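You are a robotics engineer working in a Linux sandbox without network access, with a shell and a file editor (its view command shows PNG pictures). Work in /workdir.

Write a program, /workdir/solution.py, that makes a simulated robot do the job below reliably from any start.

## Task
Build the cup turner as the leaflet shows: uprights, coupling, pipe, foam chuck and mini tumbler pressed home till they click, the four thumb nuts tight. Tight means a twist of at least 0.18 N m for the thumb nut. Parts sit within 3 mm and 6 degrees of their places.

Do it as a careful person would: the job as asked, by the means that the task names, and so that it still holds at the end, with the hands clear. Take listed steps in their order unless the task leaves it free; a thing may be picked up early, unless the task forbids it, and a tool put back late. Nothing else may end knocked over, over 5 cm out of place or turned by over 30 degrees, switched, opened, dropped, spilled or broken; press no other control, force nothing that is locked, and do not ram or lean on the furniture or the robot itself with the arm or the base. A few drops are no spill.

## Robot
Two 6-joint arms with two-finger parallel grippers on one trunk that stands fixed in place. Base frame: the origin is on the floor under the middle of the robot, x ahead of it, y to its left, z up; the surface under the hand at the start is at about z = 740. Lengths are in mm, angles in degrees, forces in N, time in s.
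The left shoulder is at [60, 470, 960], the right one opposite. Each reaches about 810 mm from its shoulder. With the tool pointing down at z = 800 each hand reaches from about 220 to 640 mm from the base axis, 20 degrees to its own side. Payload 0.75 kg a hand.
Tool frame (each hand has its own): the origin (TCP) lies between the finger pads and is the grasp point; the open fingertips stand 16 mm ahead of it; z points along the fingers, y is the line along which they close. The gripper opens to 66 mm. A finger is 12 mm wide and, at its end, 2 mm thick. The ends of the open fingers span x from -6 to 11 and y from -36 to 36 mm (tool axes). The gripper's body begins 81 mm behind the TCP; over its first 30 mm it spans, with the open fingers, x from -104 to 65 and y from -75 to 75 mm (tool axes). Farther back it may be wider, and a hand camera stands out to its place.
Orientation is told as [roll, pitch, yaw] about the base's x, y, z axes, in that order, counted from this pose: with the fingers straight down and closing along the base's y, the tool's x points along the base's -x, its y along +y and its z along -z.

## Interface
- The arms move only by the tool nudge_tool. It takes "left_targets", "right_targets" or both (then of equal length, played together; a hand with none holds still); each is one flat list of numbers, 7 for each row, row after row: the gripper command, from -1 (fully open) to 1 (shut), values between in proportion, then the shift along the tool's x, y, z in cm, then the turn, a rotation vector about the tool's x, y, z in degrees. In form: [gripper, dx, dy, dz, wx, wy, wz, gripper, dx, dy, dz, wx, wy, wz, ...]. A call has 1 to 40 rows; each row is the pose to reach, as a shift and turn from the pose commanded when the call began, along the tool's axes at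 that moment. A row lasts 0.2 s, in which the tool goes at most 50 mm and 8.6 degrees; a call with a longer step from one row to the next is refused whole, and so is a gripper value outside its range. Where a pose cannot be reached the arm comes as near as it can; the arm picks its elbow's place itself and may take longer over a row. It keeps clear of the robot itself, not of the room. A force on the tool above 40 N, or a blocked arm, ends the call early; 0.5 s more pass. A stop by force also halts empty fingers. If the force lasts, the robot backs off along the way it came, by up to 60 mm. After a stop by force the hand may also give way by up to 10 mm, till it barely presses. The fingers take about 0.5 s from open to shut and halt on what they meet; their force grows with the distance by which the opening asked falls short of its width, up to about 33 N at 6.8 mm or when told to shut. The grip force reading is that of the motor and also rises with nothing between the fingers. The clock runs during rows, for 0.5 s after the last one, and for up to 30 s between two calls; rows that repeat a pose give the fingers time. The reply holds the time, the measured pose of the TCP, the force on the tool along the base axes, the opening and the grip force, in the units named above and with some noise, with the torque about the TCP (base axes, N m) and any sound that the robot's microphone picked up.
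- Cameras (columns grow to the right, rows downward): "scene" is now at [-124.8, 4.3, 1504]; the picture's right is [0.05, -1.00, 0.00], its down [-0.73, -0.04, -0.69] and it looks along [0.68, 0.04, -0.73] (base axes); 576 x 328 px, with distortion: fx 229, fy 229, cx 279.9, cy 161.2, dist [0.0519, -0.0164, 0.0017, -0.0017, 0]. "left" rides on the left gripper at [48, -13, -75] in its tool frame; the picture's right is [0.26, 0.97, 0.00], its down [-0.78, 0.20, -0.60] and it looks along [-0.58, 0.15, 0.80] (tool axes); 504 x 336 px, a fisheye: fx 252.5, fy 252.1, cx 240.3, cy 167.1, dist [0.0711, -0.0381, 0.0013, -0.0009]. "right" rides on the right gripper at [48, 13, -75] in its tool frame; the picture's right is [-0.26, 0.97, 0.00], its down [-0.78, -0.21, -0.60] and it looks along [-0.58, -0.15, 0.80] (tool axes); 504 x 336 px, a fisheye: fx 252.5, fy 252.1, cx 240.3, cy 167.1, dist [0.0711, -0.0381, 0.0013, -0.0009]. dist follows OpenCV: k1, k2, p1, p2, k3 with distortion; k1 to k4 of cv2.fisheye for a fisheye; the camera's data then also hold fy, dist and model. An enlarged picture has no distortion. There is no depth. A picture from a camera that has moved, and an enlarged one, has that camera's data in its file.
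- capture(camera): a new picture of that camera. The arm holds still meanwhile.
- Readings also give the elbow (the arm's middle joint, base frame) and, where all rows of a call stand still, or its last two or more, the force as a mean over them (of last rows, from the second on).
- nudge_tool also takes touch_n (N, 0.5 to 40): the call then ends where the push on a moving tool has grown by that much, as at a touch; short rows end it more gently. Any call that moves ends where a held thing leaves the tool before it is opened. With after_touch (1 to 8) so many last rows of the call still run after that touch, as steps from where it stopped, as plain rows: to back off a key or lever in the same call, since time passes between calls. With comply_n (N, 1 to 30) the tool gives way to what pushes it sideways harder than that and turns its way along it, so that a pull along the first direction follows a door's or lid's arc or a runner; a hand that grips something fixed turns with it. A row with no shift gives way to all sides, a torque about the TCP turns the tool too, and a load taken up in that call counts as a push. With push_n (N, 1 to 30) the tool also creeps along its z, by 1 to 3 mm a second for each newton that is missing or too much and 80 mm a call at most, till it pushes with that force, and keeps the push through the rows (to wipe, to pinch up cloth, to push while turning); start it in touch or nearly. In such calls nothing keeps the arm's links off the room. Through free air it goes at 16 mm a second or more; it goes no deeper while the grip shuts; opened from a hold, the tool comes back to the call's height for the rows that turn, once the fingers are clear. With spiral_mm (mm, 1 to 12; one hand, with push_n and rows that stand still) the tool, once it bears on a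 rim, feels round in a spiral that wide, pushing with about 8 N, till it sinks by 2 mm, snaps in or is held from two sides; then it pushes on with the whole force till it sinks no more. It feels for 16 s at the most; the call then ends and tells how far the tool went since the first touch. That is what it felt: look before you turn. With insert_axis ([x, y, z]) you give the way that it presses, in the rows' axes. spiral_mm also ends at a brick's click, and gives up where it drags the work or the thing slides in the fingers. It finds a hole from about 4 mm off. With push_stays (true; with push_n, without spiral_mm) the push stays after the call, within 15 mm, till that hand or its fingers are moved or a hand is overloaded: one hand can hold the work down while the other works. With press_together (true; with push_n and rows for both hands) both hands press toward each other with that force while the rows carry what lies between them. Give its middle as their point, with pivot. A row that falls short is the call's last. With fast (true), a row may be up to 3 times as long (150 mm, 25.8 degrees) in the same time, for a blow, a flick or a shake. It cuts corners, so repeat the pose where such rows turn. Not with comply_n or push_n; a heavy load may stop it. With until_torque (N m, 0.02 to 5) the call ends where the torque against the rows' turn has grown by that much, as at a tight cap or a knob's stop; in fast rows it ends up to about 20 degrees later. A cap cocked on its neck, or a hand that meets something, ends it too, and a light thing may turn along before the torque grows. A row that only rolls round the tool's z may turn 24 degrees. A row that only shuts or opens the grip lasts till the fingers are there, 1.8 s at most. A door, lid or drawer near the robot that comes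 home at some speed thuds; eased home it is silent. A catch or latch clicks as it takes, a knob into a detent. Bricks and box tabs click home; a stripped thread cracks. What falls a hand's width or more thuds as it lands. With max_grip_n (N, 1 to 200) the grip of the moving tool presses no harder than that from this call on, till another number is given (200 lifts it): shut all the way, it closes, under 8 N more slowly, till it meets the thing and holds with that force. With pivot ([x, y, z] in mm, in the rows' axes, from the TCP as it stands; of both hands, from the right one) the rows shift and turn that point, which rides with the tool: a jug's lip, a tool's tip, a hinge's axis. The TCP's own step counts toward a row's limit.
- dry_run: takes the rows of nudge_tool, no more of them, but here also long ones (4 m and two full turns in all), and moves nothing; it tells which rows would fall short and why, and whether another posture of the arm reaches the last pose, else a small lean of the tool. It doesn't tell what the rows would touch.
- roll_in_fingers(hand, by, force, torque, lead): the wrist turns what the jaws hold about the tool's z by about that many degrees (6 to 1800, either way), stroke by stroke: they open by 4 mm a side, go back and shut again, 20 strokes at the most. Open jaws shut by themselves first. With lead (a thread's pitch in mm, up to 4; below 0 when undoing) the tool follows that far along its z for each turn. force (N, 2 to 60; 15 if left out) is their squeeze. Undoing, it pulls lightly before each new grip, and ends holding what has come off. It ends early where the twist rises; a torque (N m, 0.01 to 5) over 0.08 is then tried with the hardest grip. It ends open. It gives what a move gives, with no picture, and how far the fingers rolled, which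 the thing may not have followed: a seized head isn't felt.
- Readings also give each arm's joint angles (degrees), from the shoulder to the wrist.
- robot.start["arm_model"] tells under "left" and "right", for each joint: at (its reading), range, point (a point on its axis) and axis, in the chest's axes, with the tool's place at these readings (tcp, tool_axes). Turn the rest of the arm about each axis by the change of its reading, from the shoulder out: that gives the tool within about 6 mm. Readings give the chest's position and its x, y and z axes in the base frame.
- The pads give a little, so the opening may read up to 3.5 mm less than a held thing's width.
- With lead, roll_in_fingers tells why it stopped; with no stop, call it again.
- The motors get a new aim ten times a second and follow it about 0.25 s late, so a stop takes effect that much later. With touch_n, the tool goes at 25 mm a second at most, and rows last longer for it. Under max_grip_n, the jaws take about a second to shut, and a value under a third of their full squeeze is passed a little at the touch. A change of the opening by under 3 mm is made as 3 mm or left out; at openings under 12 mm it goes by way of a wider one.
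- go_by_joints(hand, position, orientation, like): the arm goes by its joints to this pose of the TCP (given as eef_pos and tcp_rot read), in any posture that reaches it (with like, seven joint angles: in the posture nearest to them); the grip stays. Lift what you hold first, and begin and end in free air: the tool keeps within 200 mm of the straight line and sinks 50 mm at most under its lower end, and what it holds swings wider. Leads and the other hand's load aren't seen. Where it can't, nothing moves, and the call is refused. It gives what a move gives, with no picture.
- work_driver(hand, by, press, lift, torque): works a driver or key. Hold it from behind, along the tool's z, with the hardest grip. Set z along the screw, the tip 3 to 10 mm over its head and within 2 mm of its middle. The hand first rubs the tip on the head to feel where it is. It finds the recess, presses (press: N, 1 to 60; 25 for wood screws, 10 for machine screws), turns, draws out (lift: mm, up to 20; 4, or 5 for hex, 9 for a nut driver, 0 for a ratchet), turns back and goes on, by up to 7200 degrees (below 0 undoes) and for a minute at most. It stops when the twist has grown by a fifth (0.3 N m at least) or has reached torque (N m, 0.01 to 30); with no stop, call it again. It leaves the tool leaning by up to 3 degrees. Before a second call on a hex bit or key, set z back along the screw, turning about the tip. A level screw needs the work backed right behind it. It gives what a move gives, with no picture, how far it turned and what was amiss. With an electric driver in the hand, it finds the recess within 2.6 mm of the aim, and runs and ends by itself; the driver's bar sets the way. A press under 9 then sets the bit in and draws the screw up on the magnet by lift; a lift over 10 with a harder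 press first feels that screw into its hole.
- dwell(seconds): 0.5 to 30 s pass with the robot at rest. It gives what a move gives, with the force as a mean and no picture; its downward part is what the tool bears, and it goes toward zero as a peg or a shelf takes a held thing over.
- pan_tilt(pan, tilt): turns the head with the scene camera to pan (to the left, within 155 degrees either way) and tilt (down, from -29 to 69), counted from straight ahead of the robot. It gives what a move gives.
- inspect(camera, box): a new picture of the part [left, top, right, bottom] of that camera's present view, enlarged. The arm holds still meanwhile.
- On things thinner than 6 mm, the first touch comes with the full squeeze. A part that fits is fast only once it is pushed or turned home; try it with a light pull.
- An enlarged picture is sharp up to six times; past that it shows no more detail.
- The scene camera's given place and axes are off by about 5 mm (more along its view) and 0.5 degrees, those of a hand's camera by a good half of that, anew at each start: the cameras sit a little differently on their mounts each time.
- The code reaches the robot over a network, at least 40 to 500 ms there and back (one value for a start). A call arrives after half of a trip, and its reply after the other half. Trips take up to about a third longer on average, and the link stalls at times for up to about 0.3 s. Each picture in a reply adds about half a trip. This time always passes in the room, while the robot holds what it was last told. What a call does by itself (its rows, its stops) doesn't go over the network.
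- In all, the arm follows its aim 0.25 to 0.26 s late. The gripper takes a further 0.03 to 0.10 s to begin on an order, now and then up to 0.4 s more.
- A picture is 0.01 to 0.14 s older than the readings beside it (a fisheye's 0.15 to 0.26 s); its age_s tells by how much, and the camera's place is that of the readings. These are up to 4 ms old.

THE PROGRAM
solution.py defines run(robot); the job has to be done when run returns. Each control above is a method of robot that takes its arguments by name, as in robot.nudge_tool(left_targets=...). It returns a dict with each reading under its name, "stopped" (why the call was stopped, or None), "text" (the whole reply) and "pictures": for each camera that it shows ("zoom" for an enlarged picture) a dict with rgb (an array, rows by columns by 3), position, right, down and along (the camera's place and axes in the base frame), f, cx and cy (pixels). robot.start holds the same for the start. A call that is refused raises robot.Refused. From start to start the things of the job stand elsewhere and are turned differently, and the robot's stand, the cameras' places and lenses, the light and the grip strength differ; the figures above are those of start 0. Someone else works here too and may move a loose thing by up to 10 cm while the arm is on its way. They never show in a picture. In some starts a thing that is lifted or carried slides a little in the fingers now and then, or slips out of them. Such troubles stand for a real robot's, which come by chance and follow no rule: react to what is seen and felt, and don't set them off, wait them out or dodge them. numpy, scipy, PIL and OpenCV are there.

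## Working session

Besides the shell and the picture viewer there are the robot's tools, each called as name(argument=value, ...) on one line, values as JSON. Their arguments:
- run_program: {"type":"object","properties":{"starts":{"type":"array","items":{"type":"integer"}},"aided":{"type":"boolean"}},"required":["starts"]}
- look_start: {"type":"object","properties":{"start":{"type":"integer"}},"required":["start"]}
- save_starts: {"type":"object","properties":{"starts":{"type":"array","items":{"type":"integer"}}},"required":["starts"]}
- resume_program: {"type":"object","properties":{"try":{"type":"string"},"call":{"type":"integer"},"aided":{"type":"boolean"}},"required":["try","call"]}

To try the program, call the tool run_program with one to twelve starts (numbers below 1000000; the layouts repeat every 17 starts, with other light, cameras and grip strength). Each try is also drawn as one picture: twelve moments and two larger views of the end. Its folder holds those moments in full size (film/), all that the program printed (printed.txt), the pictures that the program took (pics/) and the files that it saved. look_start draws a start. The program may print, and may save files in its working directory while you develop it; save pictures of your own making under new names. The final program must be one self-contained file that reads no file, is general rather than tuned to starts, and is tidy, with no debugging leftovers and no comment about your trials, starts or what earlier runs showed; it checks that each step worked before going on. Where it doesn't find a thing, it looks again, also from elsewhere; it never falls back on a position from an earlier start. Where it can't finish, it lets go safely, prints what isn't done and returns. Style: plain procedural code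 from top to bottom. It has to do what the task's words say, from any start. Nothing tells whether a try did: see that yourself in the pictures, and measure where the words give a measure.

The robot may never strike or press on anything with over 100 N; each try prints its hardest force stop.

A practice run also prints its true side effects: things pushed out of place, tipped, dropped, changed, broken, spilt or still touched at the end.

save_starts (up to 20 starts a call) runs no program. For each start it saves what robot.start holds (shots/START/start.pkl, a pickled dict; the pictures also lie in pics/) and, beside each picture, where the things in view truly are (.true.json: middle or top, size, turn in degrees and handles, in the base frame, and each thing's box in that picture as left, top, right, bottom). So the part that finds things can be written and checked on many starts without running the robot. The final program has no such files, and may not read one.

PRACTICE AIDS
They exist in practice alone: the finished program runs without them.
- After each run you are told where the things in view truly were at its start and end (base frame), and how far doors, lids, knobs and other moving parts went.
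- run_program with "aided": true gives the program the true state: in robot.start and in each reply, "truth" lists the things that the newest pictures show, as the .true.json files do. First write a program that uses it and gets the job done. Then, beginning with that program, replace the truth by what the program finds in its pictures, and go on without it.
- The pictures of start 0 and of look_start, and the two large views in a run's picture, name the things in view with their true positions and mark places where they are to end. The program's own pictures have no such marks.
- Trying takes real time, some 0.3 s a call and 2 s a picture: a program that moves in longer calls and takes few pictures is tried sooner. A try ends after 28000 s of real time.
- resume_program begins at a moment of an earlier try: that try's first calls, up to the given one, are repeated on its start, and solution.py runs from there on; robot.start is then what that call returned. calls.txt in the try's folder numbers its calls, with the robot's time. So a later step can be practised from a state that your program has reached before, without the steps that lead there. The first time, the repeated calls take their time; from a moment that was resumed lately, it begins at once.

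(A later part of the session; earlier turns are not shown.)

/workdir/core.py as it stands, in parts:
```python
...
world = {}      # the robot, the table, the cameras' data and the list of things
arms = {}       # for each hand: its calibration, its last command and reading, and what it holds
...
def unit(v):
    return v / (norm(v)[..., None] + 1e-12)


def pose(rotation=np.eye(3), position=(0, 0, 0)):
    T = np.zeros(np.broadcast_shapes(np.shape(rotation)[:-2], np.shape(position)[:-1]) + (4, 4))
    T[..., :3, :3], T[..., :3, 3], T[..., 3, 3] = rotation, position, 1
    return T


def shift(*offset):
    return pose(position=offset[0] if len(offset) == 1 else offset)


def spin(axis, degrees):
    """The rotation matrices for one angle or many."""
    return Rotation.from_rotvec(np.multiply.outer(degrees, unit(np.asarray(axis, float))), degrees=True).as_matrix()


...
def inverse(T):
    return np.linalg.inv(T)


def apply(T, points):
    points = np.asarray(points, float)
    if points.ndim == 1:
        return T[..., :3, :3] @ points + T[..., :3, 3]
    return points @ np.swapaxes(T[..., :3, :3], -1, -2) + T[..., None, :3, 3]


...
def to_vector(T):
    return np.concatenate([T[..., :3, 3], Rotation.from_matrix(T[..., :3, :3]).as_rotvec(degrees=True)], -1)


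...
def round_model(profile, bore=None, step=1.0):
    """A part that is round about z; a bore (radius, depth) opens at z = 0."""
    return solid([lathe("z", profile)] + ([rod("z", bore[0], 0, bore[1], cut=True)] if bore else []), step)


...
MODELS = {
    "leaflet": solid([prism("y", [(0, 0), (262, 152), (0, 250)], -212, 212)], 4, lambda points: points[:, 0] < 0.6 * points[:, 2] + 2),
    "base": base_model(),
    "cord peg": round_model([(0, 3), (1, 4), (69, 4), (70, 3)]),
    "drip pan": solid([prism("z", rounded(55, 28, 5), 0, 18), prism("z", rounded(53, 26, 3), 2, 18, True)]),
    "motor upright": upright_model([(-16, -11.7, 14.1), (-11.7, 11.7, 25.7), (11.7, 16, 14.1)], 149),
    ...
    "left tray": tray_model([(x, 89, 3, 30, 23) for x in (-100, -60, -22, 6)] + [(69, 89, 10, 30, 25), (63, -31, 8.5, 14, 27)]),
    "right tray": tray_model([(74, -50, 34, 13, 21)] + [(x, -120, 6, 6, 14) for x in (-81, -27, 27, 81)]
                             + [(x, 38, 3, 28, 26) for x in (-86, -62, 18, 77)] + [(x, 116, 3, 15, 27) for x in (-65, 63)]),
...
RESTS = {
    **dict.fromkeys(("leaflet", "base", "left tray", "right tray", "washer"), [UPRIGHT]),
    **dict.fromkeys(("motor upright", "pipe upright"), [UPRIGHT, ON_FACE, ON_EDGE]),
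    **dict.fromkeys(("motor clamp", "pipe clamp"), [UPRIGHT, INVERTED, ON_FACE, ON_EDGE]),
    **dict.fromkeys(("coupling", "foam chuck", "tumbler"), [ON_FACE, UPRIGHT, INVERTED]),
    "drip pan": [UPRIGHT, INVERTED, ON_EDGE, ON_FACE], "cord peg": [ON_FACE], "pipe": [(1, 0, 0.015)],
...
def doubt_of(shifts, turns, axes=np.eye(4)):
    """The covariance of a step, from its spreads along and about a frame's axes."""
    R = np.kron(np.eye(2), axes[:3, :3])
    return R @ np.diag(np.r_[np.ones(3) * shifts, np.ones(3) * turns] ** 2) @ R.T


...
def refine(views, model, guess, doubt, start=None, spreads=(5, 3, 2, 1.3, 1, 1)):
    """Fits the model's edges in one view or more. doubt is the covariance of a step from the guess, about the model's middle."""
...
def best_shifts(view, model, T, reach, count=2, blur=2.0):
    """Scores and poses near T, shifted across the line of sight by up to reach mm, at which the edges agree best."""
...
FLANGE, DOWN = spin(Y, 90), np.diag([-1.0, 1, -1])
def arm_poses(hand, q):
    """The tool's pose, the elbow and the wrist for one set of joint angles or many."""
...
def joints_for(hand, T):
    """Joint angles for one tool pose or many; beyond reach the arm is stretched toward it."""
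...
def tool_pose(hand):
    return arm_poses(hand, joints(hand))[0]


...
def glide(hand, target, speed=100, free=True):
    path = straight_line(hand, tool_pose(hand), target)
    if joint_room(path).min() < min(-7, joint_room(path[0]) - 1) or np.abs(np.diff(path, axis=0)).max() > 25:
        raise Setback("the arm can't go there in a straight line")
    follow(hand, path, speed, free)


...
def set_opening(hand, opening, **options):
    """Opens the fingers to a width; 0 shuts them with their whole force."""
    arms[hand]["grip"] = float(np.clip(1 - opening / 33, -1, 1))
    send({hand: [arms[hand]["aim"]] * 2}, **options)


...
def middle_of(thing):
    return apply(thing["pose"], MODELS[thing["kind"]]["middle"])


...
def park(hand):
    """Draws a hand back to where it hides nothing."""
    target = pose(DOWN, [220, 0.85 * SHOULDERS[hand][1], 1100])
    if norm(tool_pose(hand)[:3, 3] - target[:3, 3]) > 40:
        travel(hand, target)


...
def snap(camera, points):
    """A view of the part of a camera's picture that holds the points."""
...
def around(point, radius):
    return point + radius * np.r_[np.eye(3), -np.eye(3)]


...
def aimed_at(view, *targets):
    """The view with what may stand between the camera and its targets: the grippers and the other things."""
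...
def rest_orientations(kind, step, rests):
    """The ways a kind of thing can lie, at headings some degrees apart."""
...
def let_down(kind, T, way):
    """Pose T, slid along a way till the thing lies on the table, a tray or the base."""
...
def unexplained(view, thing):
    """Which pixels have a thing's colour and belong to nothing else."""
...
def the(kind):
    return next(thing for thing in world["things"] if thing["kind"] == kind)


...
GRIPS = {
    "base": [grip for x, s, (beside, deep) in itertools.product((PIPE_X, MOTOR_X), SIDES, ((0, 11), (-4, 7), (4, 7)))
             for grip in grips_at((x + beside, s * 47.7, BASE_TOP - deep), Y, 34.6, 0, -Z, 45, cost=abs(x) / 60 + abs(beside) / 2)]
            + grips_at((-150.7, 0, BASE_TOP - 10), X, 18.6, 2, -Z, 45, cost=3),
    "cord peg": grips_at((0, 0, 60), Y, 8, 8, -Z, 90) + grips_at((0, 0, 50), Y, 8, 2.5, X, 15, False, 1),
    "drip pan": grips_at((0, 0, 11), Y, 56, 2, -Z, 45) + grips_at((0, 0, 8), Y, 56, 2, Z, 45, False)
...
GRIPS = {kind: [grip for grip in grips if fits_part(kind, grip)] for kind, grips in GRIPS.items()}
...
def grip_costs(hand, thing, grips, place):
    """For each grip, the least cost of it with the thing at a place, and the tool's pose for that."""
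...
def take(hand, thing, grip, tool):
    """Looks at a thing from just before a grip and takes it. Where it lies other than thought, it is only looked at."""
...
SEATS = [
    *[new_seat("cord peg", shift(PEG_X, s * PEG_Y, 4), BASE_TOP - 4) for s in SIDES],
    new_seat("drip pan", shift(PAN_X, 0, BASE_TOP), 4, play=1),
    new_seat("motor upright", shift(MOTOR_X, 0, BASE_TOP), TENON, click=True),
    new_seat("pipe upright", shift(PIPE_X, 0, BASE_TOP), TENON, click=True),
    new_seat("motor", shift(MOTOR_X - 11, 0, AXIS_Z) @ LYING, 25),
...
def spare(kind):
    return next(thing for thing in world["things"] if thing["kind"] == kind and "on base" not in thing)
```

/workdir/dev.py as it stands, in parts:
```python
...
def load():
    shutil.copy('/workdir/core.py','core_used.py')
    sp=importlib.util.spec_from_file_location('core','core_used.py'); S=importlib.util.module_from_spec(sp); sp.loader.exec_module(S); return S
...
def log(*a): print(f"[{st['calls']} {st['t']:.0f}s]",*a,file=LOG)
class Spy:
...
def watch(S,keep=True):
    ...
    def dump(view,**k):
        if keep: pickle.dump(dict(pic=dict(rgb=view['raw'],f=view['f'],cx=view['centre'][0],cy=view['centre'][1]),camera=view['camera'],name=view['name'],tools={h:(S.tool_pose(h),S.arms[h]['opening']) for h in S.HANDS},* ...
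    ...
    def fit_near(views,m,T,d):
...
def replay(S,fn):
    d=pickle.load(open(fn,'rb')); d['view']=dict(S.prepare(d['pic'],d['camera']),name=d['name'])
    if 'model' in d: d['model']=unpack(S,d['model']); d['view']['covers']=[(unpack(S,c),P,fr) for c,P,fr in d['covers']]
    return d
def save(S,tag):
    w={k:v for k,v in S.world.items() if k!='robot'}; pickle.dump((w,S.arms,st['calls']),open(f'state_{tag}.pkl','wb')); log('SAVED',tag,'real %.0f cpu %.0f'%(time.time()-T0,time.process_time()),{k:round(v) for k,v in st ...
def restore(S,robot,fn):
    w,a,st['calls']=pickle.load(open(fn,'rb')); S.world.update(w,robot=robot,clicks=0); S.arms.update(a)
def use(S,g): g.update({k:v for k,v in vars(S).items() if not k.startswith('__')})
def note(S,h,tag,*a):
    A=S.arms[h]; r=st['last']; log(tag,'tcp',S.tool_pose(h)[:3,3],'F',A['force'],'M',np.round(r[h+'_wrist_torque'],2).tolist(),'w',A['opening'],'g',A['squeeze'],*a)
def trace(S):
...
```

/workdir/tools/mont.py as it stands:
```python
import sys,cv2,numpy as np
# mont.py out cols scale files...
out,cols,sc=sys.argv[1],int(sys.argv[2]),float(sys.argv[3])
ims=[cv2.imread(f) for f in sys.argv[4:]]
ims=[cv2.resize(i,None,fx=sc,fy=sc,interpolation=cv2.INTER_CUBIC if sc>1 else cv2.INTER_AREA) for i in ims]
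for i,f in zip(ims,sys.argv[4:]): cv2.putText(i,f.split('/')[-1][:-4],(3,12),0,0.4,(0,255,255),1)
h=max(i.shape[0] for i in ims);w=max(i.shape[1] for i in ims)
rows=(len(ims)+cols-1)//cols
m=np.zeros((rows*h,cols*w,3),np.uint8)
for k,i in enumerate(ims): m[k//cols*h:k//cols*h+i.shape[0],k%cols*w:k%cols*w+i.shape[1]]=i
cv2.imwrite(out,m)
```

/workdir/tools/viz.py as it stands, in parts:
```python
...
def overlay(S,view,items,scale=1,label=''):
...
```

View /workdir/runs/031_start0/film.png

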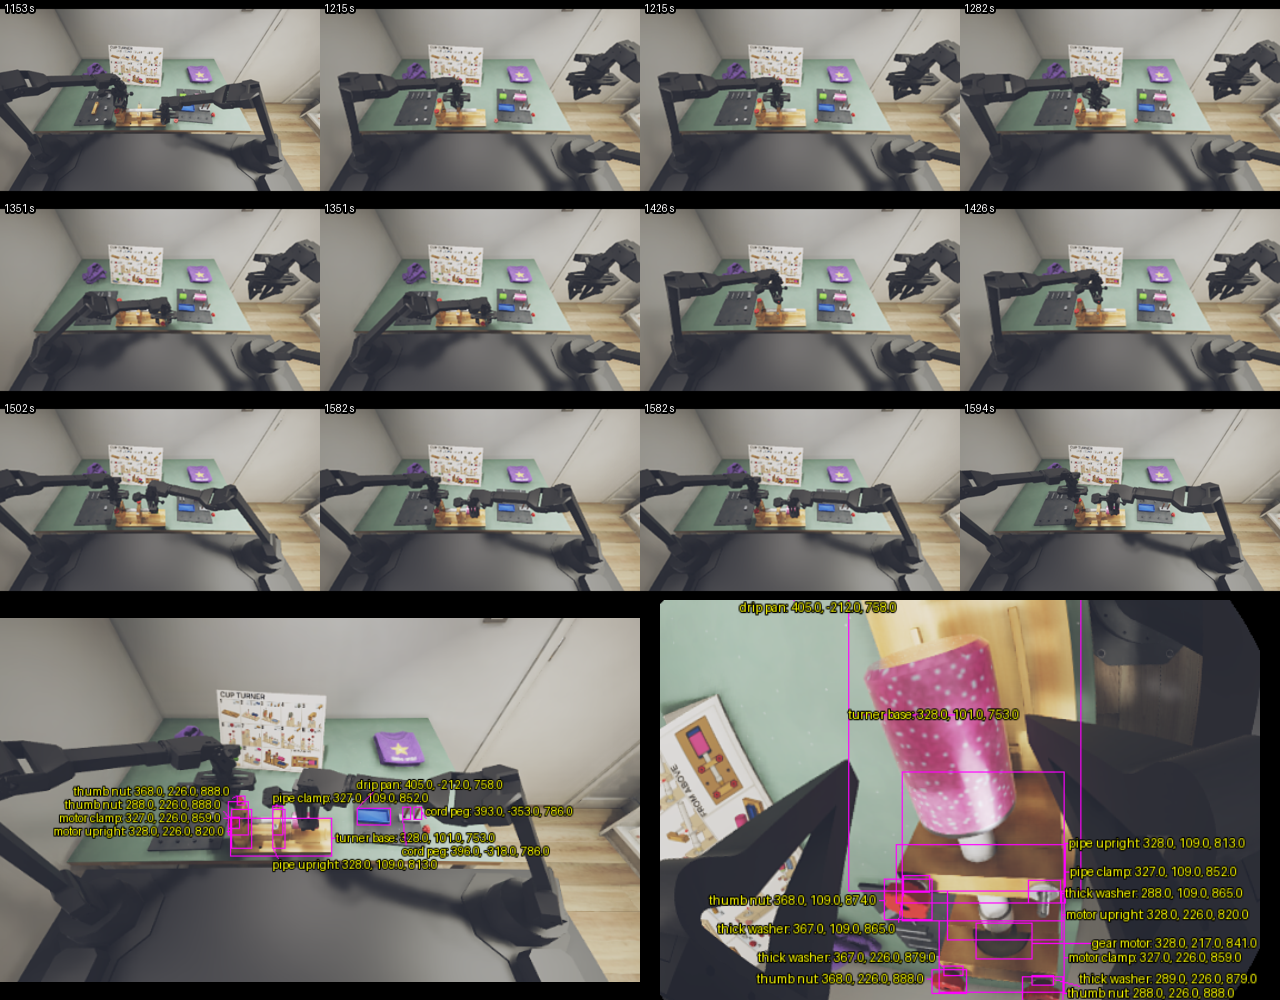

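```bash
cd /workdir/runs/031_start0; python ../../tools/mont.py /tmp/m.jpg 3 1 ../030_start0/ov/001.jpg ov/006.jpg ov/008.jpg ov/009.jpg ov/018.jpg ov/023.jpg; ls ../030_start0/film; tail -5 ../030_start0/calls.txt
```

```text
00_0s.png
01_18s.png
02_41s.png
03_64s.png
04_86s.png
05_113s.png
06_133s.png
07_159s.png
08_187s.png
09_222s.png
10_262s.png
11_295s.png
136 287.3 s nudge_tool
137 289.0 s nudge_tool
138 291.2 s nudge_tool
139 292.9 s nudge_tool
140 295.1 s nudge_tool
```

View /tmp/m.jpg

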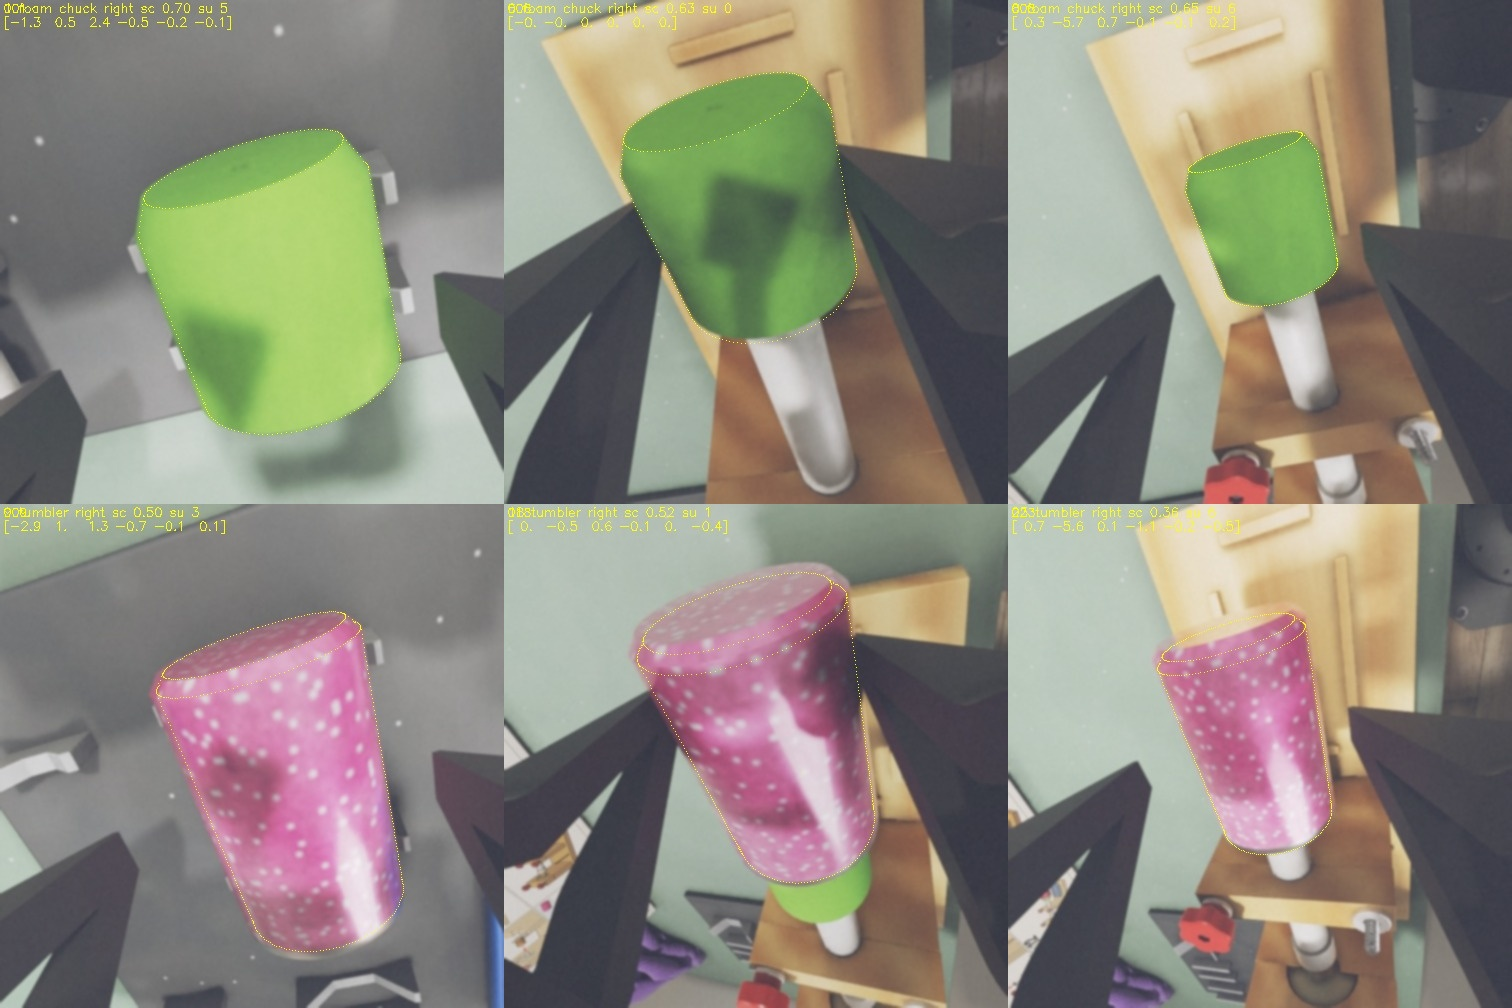

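```bash
cd /workdir
cat > solution.py <<'EOF'
import sys; sys.path.insert(0,'/workdir')
import dev,pickle,traceback; from dev import log,np
def run(robot):
    S=dev.load(); dev.watch(S); dev.trace(S); robot=dev.Spy(robot); dev.restore(S,robot,'/workdir/runs/018_start0/state_4.pkl'); dev.use(S,globals())
    try:
        park('left')
        out=[]
        def ok(h,T):
            v=to_vector(inverse(arm_poses(h,arms[h]['aim'])[0])@T)
            try: r=robot.r.dry_run(**{h+'_targets':[-1,*(v[:3]/10),*v[3:]]})['text']
            except Exception as e: r='EXC '+str(e)
            out.append((h,T,r)); return r
        log(ok('left',pose(DOWN,[300,100,900]))); log(ok('left',pose(DOWN,[100,100,800])))
        for y in (0,120,240):
          for z in (790,900,1050):
            for lean in (0,45):
                R=spin(Y,-lean)@DOWN; lo,hi=0,330
                for _ in range(6):
                    x=(lo+hi)/2; r=ok('left',pose(R,[x,y,z]))
                    if 'body' in r: lo=x
                    else: hi=x
                log(y,z,lean,'x',lo,hi,'wrist',arm_poses('left',joints_for('left',pose(R,[hi,y,z])))[2],r[-150:].replace('\n',' '))
        pickle.dump(out,open('dry.pkl','wb'))
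        th=spare('foam chuck'); seat=SEATS[18]
        g=GRIPS['foam chuck']; c,t=grip_costs('right',th,g,{'pose':th['pose'],'way out':25*Z}); k=c.argmin()
        take('right',th,g[k],t[k]); dev.note(S,'right','held'); 
        glide('right',shift(-24*Z)@tool_pose('right'),30,False)
        for w in (27,27,15,15,0,0,0,58,0,0,58,36,36,58):
            set_opening('right',w); dev.note(S,'right','asked %d'%w); snap('right',around(middle_of(th),50))
    except Exception: log(traceback.format_exc()); dev.save(S,'fail')
EOF
```

```text
(no output)
```

resume_program(try="runs/018_start0", call=211)

```text
start 0: the program ran to its end; ended at 541 s after 148 calls; force stops 1, the hardest at 40 N; side effects: none; picture: runs/032_start0/film.png
truly, at the start (base frame, mm): turner base middle [481.0, 73.0, 753.0], turned -114.0 degrees; motor clamp middle [390.0, 530.0, 764.0], turned -31.0 degrees; thick washer middle [308.0, 497.0, 760.0], turned 91.0 degrees; thick washer middle [309.0, 443.0, 760.0], turned 91.0 degrees; pipe clamp middle [401.0, 426.0, 760.0], turned -89.0 degrees; thick washer middle [310.0, 389.0, 760.0], turned 91.0 degrees; thick washer middle [311.0, 335.0, 760.0], turned 91.0 degrees; gear motor middle [523.0, 351.0, 777.0], turned -180.0 degrees; drip pan middle [406.0, -212.0, 758.0], turned -95.0 degrees; cord peg middle [396.0, -317.0, 786.0], turned 85.0 degrees; cord peg middle [393.0, -353.0, 786.0], turned 85.0 degrees; motor upright middle [520.0, 500.0, 823.0], turned -89.0 degrees; thumb nut middle [340.0, -174.0, 762.0], turned 85.0 degrees; thumb nut middle [306.0, -130.0, 749.0], turned 86.0 degrees; pipe upright middle [521.0, 428.0, 816.0], turned -89.0 degrees; thumb nut middle [330.0, -282.0, 762.0], turned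 85.0 degrees
truly, at the end (base frame, mm): turner base middle [327.0, 99.0, 753.0], turned -90.0 degrees; motor clamp middle [390.0, 530.0, 764.0], turned -31.0 degrees; thick washer middle [308.0, 497.0, 760.0], turned 91.0 degrees; thick washer middle [309.0, 443.0, 760.0], turned 91.0 degrees; pipe clamp middle [401.0, 426.0, 760.0], turned -89.0 degrees; thick washer middle [310.0, 389.0, 760.0], turned 91.0 degrees; thick washer middle [311.0, 335.0, 760.0], turned 91.0 degrees; gear motor middle [523.0, 351.0, 777.0], turned -180.0 degrees; drip pan middle [406.0, -212.0, 758.0], turned -95.0 degrees; cord peg middle [396.0, -317.0, 786.0], turned 85.0 degrees; cord peg middle [393.0, -353.0, 786.0], turned 85.0 degrees; motor upright middle [519.0, 500.0, 823.0], turned -89.0 degrees; thumb nut middle [339.0, -174.0, 762.0], turned 85.0 degrees; thumb nut middle [306.0, -130.0, 749.0], turned 86.0 degrees; pipe upright middle [327.0, 107.0, 814.0], turned -90.0 degrees; thumb nut middle [329.0, -282.0, 762.0], turned 85.0 degrees
```

```bash
cd /workdir; cat runs/032_start0/log.txt | cut -c1-330
```

```text
[212 431s] every row is in reach
[212 431s] left hand would fall short: row 1 (row 1: the arm would meet the robot's body; short by 84.0 mm and 2.0 degrees; no clear posture reaches the last pose from here)
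[212 431s] 0 790 0 x 201.09375 206.25 wrist [206.3   0.  989.8]  mm and 0.0 degrees; no clear posture reaches the last pose from here; it does with the tool turned by [-11.0, 11.0, 0.0] degrees about the base axes)
[212 431s] 0 790 45 x 283.59375 288.75 wrist [147.5   0.  931.3] uld fall short: row 1 (row 1: the arm would meet the robot's body; short by 50.0 mm and 4.0 degrees; another posture of the arm reaches the last pose)
[212 431s] 0 900 0 x 0 5.15625 wrist [   5.2   -0.  1099.8] every row is in reach
[212 431s] 0 900 45 x 0 5.15625 wrist [-136.1   -0.  1041.3] every row is in reach
[212 431s] 0 1050 0 x 0 5.15625 wrist [   5.2    0.  1249.8] every row is in reach
[212 431s] 0 1050 45 x 0 5.15625 wrist [-136.1   -0.  1191.3] every row is in reach
[212 431s] 120 790 0 x 201.09375 206.25 wrist [206.3 120.  989.8]  mm and 0.0 degrees; no clear posture reaches the last pose from here; it does with the tool turned by [-11.0, 11.0, 0.0] degrees about the base axes)
[212 431s] 120 790 45 x 283.59375 288.75 wrist [147.5 120.  931.3] uld fall short: row 1 (row 1: the arm would meet the robot's body; short by 40.0 mm and 4.0 degrees; another posture of the arm reaches the last pose)
[212 431s] 120 900 0 x 0 5.15625 wrist [   5.2  120.  1099.8] every row is in reach
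[212 431s] 120 900 45 x 0 5.15625 wrist [-136.1  120.  1041.3] every row is in reach
[212 431s] 120 1050 0 x 0 5.15625 wrist [   5.2  120.  1249.8] every row is in reach
[212 431s] 120 1050 45 x 0 5.15625 wrist [-136.1  120.  1191.3] every row is in reach
[212 431s] 240 790 0 x 201.09375 206.25 wrist [206.3 240.  989.8]  mm and 0.0 degrees; no clear posture reaches the last pose from here; it does with the tool turned by [-11.0, 11.0, 0.0] degrees about the base axes)
[212 431s] 240 790 45 x 283.59375 288.75 wrist [147.5 240.  931.3] uld fall short: row 1 (row 1: the arm would meet the robot's body; short by 33.0 mm and 4.0 degrees; another posture of the arm reaches the last pose)
[212 431s] 240 900 0 x 0 5.15625 wrist [   5.2  240.  1099.8] every row is in reach
[212 431s] 240 900 45 x 0 5.15625 wrist [-136.1  240.  1041.3] every row is in reach
[212 431s] 240 1050 0 x 0 5.15625 wrist [   5.2  240.  1249.8] every row is in reach
[212 431s] 240 1050 45 x 0 5.15625 wrist [-136.1  240.  1191.3] every row is in reach
[214 493s]   #1 foam chuck right sc 0.66 su 4 [-1.   0.6  2.1 -0.4  0.4 -0.1] 0.1s
[216 497s]   settle 2 [-0.9 -1.  -1.1  0.4  0.2 -0. ]
[218 501s]   settle 1 [ 0.3 -0.1 -0.6 -0.2 -0.   0.1]
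[220 505s] held tcp [ 497.7 -193.9  811.3] F [ 0.2 -0.5  0.8] M [-0.05, 0.07, -0.05] w 29.7 g 11.4
[222 509s] asked 27 tcp [ 497.8 -194.   788.2] F [-3.3 -2.6 -0.5] M [0.03, -0.1, 0.04] w 29.7 g 11.0
[224 512s] asked 27 tcp [ 498.1 -193.7  788.7] F [-2.5 -1.6 -0.3] M [0.03, -0.12, -0.03] w 29.7 g 11.1
[226 514s] asked 15 tcp [ 498.3 -193.5  789. ] F [-0.7 -0.2 -0.7] M [-0.02, 0.04, 0.01] w 25.4 g 30.2
[228 516s] asked 15 tcp [ 498.2 -193.4  789.1] F [ 1.1  0.6 -0.4] M [-0.01, 0.0, 0.01] w 25.4 g 29.2
[230 518s]   shut tcp [ 498.2 -193.4  789.2] F [ 1.   0.8 -0.6] M [0.0, 0.02, 0.05] w 25.4 g 29.7
[230 518s] asked 0 tcp [ 498.2 -193.4  789.2] F [ 1.   0.8 -0.6] M [0.0, 0.02, 0.05] w 25.4 g 29.7
[232 520s]   shut tcp [ 498.2 -193.3  789.2] F [ 1.1  0.5 -0.3] M [-0.02, 0.05, -0.01] w 25.4 g 29.9
[232 520s] asked 0 tcp [ 498.2 -193.3  789.2] F [ 1.1  0.5 -0.3] M [-0.02, 0.05, -0.01] w 25.4 g 29.9
[234 523s]   shut tcp [ 498.3 -193.1  789.1] F [ 0.8  0.3 -0.8] M [-0.02, 0.01, 0.0] w 25.4 g 29.4
[234 523s] asked 0 tcp [ 498.3 -193.1  789.1] F [ 0.8  0.3 -0.8] M [-0.02, 0.01, 0.0] w 25.4 g 29.4
[236 525s] asked 58 tcp [ 498.4 -193.1  789.2] F [ 0.4  0.5 -0.5] M [-0.03, 0.09, -0.02] w 58.4 g 0.2
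[238 528s]   shut tcp [ 498.9 -193.1  789.8] F [2.5 1.5 1. ] M [-0.09, 0.09, -0.01] w 24.8 g 31.3
[238 528s] asked 0 tcp [ 498.9 -193.1  789.8] F [2.5 1.5 1. ] M [-0.09, 0.09, -0.01] w 24.8 g 31.3
[240 530s]   shut tcp [ 498.9 -193.1  789.8] F [2.9 1.7 0.5] M [-0.07, 0.1, 0.0] w 24.8 g 30.7
[240 530s] asked 0 tcp [ 498.9 -193.1  789.8] F [2.9 1.7 0.5] M [-0.07, 0.1, 0.0] w 24.8 g 30.7
[242 533s] asked 58 tcp [ 498.9 -193.2  789.7] F [2.6 1.9 0.1] M [-0.07, 0.08, 0.01] w 57.8 g 0.0
[244 535s] asked 36 tcp [ 498.7 -193.2  789.6] F [2.8 1.8 0. ] M [-0.05, 0.15, 0.03] w 37.0 g 2.8
[246 538s] asked 36 tcp [ 498.6 -193.3  789.5] F [2.4 1.6 0.3] M [-0.05, 0.06, -0.02] w 37.0 g 2.7
[248 540s] asked 58 tcp [ 498.5 -193.4  789.4] F [ 2.8  1.9 -0.1] M [-0.02, 0.1, 0.02] w 57.8 g 0.1
```

```bash
cd /workdir/runs/032_start0; ls pics | head -40; python - <<'EOF'
import pickle,glob
for n in ('003','004','006'):
    d=pickle.load(open(f'../031_start0/ov/{n}.pkl','rb')); print(n,d['tools']['right'][1])
EOF
f=$(ls pics/*.png | sed -n '2p;4p;9p'); python ../../tools/mont.py /tmp/m.jpg 4 0.75 $f ../031_start0/ov/006.jpg
```

```text
250_zoom.json
250_zoom.png
366_zoom.json
366_zoom.png
376_zoom.json
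376_zoom.png
378_zoom.json
378_zoom.png
380_zoom.json
380_zoom.png
382_zoom.json
382_zoom.png
384_zoom.json
384_zoom.png
386_zoom.json
386_zoom.png
388_zoom.json
388_zoom.png
391_zoom.json
391_zoom.png
393_zoom.json
393_zoom.png
395_zoom.json
395_zoom.png
397_zoom.json
397_zoom.png
399_zoom.json
399_zoom.png
401_zoom.json
401_zoom.png
403_zoom.json
403_zoom.png
003 43.9
004 43.9
006 43.9
```

View /tmp/m.jpg

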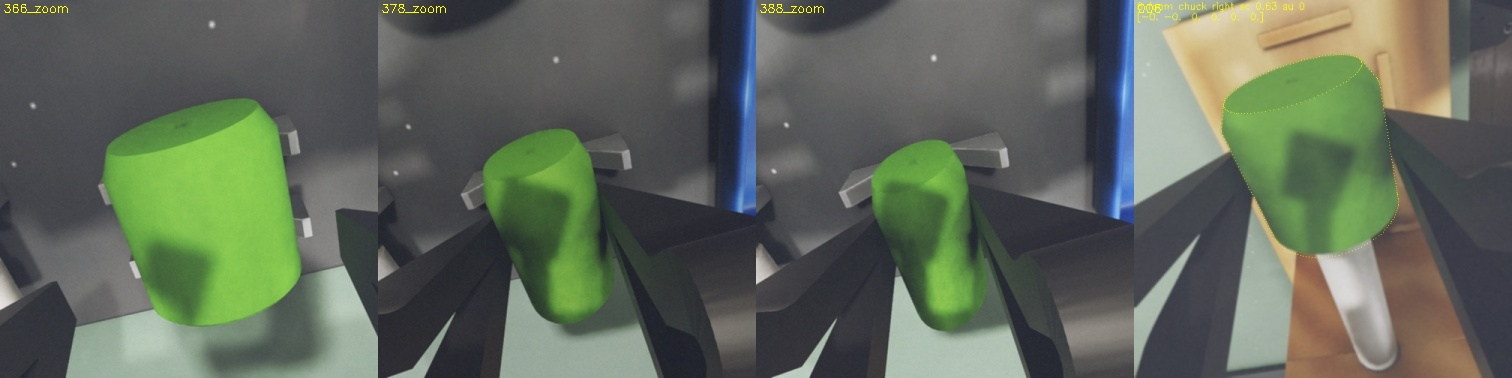

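```bash
cd /workdir
cat > /tmp/s1.py <<'EOF'
import sys; sys.path.insert(0,'/workdir')
import dev, core as S, numpy as np
d=dev.replay(S,'/workdir/runs/029_start0/ov/048.pkl'); S.world.update(d['world']); S.arms.update(d['arms']); th=S.world['things'][d['index']]
view=S.aimed_at(d['view'],th); spot=d['spot']; kind=th['kind']; model=S.MODELS[kind]
tint=S.unexplained(view,th); print(spot, tint.max(), S.the('right tray')['pose'])
import cv2; cv2.imwrite('/tmp/t.png',tint*255)
per_mm = view["f"] / S.apply(S.inverse(view["camera"]), spot)[2]
tinted = dict(view, edges=view["edges"] * cv2.dilate(tint, np.ones((7, 7)))[..., None], blurred={}, covers=())
step, blur = np.clip(600 / model["radius"], 5, 15), max(2, round(0.035 * model["radius"] * per_mm))
hits=[]
for R in S.rest_orientations(kind, step, S.RESTS[kind]):
    T = S.let_down(kind, S.shift(spot) @ R @ S.shift(-model["middle"]), S.unit(spot - view["camera"][:3, 3]))
    hits+=S.best_shifts(tinted, model, T, 15, 1, blur)
for s,T in sorted(hits,key=lambda h:-h[0])[:25]:
    T2=S.let_down(kind, T, S.unit(S.apply(T, model["middle"]) - view["camera"][:3, 3]))
    f=S.refine([view], model, T2, S.doubt_of((8, 8, 3), (12, 12, step)), None, (7, 5, 4, 3, 2, 1.5, 1, 1))
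    print('%.3f'%s,T[:3,2].round(2).tolist(),S.apply(T,model['middle']),S.apply(T2,model['middle']),'%.2f'%f['score'],S.apply(f['pose'],model['middle']),f['pose'][:3,2].round(2).tolist())
EOF
python /tmp/s1.py
```

```text
[ 355.6 -389.4  753.6] 0.99999565 [[  -0.1    1.     0.   453. ]
 [  -1.    -0.1    0.  -264.8]
 [   0.     0.     1.   739.2]
 [   0.     0.     0.     1. ]]
0.717 [-0.26, 0.97, 0.0] [ 356.9 -390.1  753.2] [ 356.9 -390.2  753.2] 0.43 [ 356.5 -391.   752.1] [-0.11, 0.99, -0.03]
0.680 [0.26, -0.97, 0.0] [ 354.2 -391.4  754.1] [ 354.1 -391.5  753.2] 0.41 [ 353.3 -392.2  753.2] [0.11, -0.99, 0.03]
0.667 [0.0, -1.0, 0.0] [ 355.1 -381.8  750.7] [ 355.5 -381.8  753.2] 0.31 [ 355.5 -382.1  753.1] [0.05, -1.0, -0.03]
0.610 [0.0, 1.0, 0.0] [ 355.8 -390.   753.3] [ 355.7 -390.   753.2] 0.26 [ 356.3 -389.4  754.7] [-0.06, 1.0, 0.06]
0.470 [0.0, 0.81, 0.59] [ 356.1 -388.5  750.3] [ 356.2 -388.5  750.7] 0.21 [ 355.7 -387.8  748.6] [0.0, 0.77, 0.64]
0.363 [0.21, -0.78, 0.59] [ 355.3 -382.3  748.3] [ 355.6 -382.4  750.7] 0.18 [ 355.7 -382.4  751.6] [0.23, -0.8, 0.56]
0.335 [0.0, -0.81, 0.59] [ 355.6 -382.4  748.3] [ 355.9 -382.4  750.7] 0.20 [ 355.4 -383.2  749.9] [0.09, -0.81, 0.58]
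0.310 [-0.21, 0.78, 0.59] [ 354.2 -381.9  748.4] [ 355.4 -382.1  756.7] 0.10 [ 355.9 -382.9  756.8] [-0.17, 0.84, 0.52]
0.299 [-0.0, 0.0, 1.0] [ 348.1 -378.   744.4] [ 350.1 -378.5  755.7] 0.10 [ 349.2 -379.4  755.5] [0.02, 0.03, 1.0]
0.288 [0.21, 0.78, 0.59] [ 356.  -387.1  749.8] [ 356.6 -387.1  754.2] 0.10 [ 356.7 -387.1  755.2] [0.18, 0.79, 0.58]
0.268 [0.4, -0.7, 0.59] [ 354.7 -382.5  748.5] [ 355.  -382.6  750.7] 0.11 [ 354.7 -382.1  750.8] [0.39, -0.71, 0.58]
0.262 [0.26, 0.97, 0.0] [ 358.4 -398.5  755.7] [ 358.  -398.7  753.2] 0.06 [ 357.7 -398.7  752.9] [0.24, 0.97, 0.0]
0.249 [-0.26, -0.97, 0.0] [ 352.1 -399.   756.9] [ 351.4 -399.4  753.2] 0.07 [ 351.6 -399.4  753.1] [-0.18, -0.98, 0.0]
0.243 [0.0, 0.0, 1.0] [ 353.8 -377.1  743.2] [ 355.6 -377.7  755.7] 0.09 [ 355.7 -377.5  756.3] [0.01, -0.03, 1.0]
0.236 [0.7, 0.4, 0.59] [ 350.3 -379.7  748.3] [ 351.8 -380.   756.7] 0.06 [ 351.8 -379.4  756.6] [0.71, 0.35, 0.61]
0.236 [-0.5, 0.87, 0.0] [ 350.6 -384.1  752.3] [ 350.8 -384.1  753.2] 0.06 [ 350.6 -384.   753.6] [-0.47, 0.89, 0.0]
0.233 [0.57, -0.57, 0.59] [ 351.8 -376.9  747.1] [ 352.9 -377.3  754.2] 0.09 [ 353.3 -376.5  753.9] [0.54, -0.64, 0.54]
0.224 [-0.0, 0.0, 1.0] [ 357.8 -388.1  746.2] [ 357.9 -388.   747.2] 0.09 [ 357.6 -388.4  746.1] [-0.03, 0.03, 1.0]
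0.221 [0.0, -0.0, -1.0] [ 351.7 -384.1  745.9] [ 353.3 -384.2  756.2] 0.09 [ 354.1 -383.7  756.9] [-0.0, -0.06, -1.0]
0.220 [-0.57, 0.57, 0.59] [ 359.8 -380.2  746.9] [ 361.1 -380.6  759.2] 0.06 [ 360.6 -379.6  759.2] [-0.58, 0.5, 0.64]
0.215 [-0.0, 0.0, 1.0] [ 358.7 -387.9  746. ] [ 358.8 -387.9  747.2] 0.13 [ 358.5 -388.3  745.3] [0.03, 0.03, 1.0]
0.213 [0.0, -0.0, -1.0] [ 352.6 -387.1  746.7] [ 352.6 -387.1  747.2] 0.09 [ 352.8 -387.3  746.9] [-0.01, 0.02, -1.0]
0.212 [0.57, 0.57, 0.59] [ 345.1 -383.7  750.5] [ 346.4 -383.7  756.7] 0.08 [ 346.5 -383.8  757.1] [0.62, 0.54, 0.56]
0.210 [0.4, 0.7, 0.59] [ 357.3 -389.   750.2] [ 357.3 -388.9  750.7] 0.10 [ 357.3 -389.2  750.3] [0.43, 0.7, 0.56]
0.207 [0.0, -0.0, -1.0] [ 357.  -383.4  744.8] [ 358.4 -383.5  756.2] 0.13 [ 358.1 -383.1  756.9] [-0.04, -0.04, -1.0][ WARN:0@1.228] global loadsave.cpp:1063 imwrite_ Unsupported depth image for selected encoder is fallbacked to CV_8U.
```

```bash
cd /workdir; cat > /tmp/s2.py <<'EOF'
import sys; sys.path.insert(0,'/workdir')
import dev, core as S, numpy as np, viz, cv2
ds=[dev.replay(S,f'/workdir/runs/031_start0/ov/{n}.pkl') for n in ('009','012','018','023')]
def tr(R,L,c,show=False):
    m=S.round_model([(0,R),(L-c,R),(L,R-c)],(R-3,L-4)); out=[]; ims=[]
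    for d in ds:
        T=d['fit']['pose']@S.shift(0,0,(80-L)/2)
        f=S.fit_near([d['view']],m,T,S.doubt_of(1.5,1)); out.append(f['score']); 
        if show: ims.append(viz.overlay(S,d['view'],[(m,f['pose'])],1,'')); print(S.apply(S.inverse(d['fit']['pose']),f['pose'][:3,3]))
    if show: cv2.imwrite('/tmp/m.jpg',np.hstack(ims))
    return out
for R,L,c in [(26,80,3),(27,80,3),(27,82,3),(27,84,3),(27,86,3),(27,84,2),(27,84,4),(27.5,84,3),(26.5,84,3)]: print(R,L,c,np.round(tr(R,L,c),2).tolist())
tr(27,84,3,True)
EOF
python /tmp/s2.py
```

```text
26 80 3 [0.67, 0.47, 0.45, 0.5]
27 80 3 [0.65, 0.58, 0.54, 0.49]
27 82 3 [0.65, 0.59, 0.54, 0.47]
27 84 3 [0.62, 0.48, 0.47, 0.46]
27 86 3 [0.59, 0.5, 0.46, 0.42]
27 84 2 [0.52, 0.44, 0.42, 0.39]
27 84 4 [0.53, 0.42, 0.42, 0.43]
27.5 84 3 [0.66, 0.59, 0.54, 0.47]
26.5 84 3 [0.6, 0.48, 0.47, 0.5]
[ 0.1  1.  -4.1]
[ 0.   0.5 -1.3]
[-0.2 -0.2 -1.7]
[ 1.  -0.8 -0.9]
```

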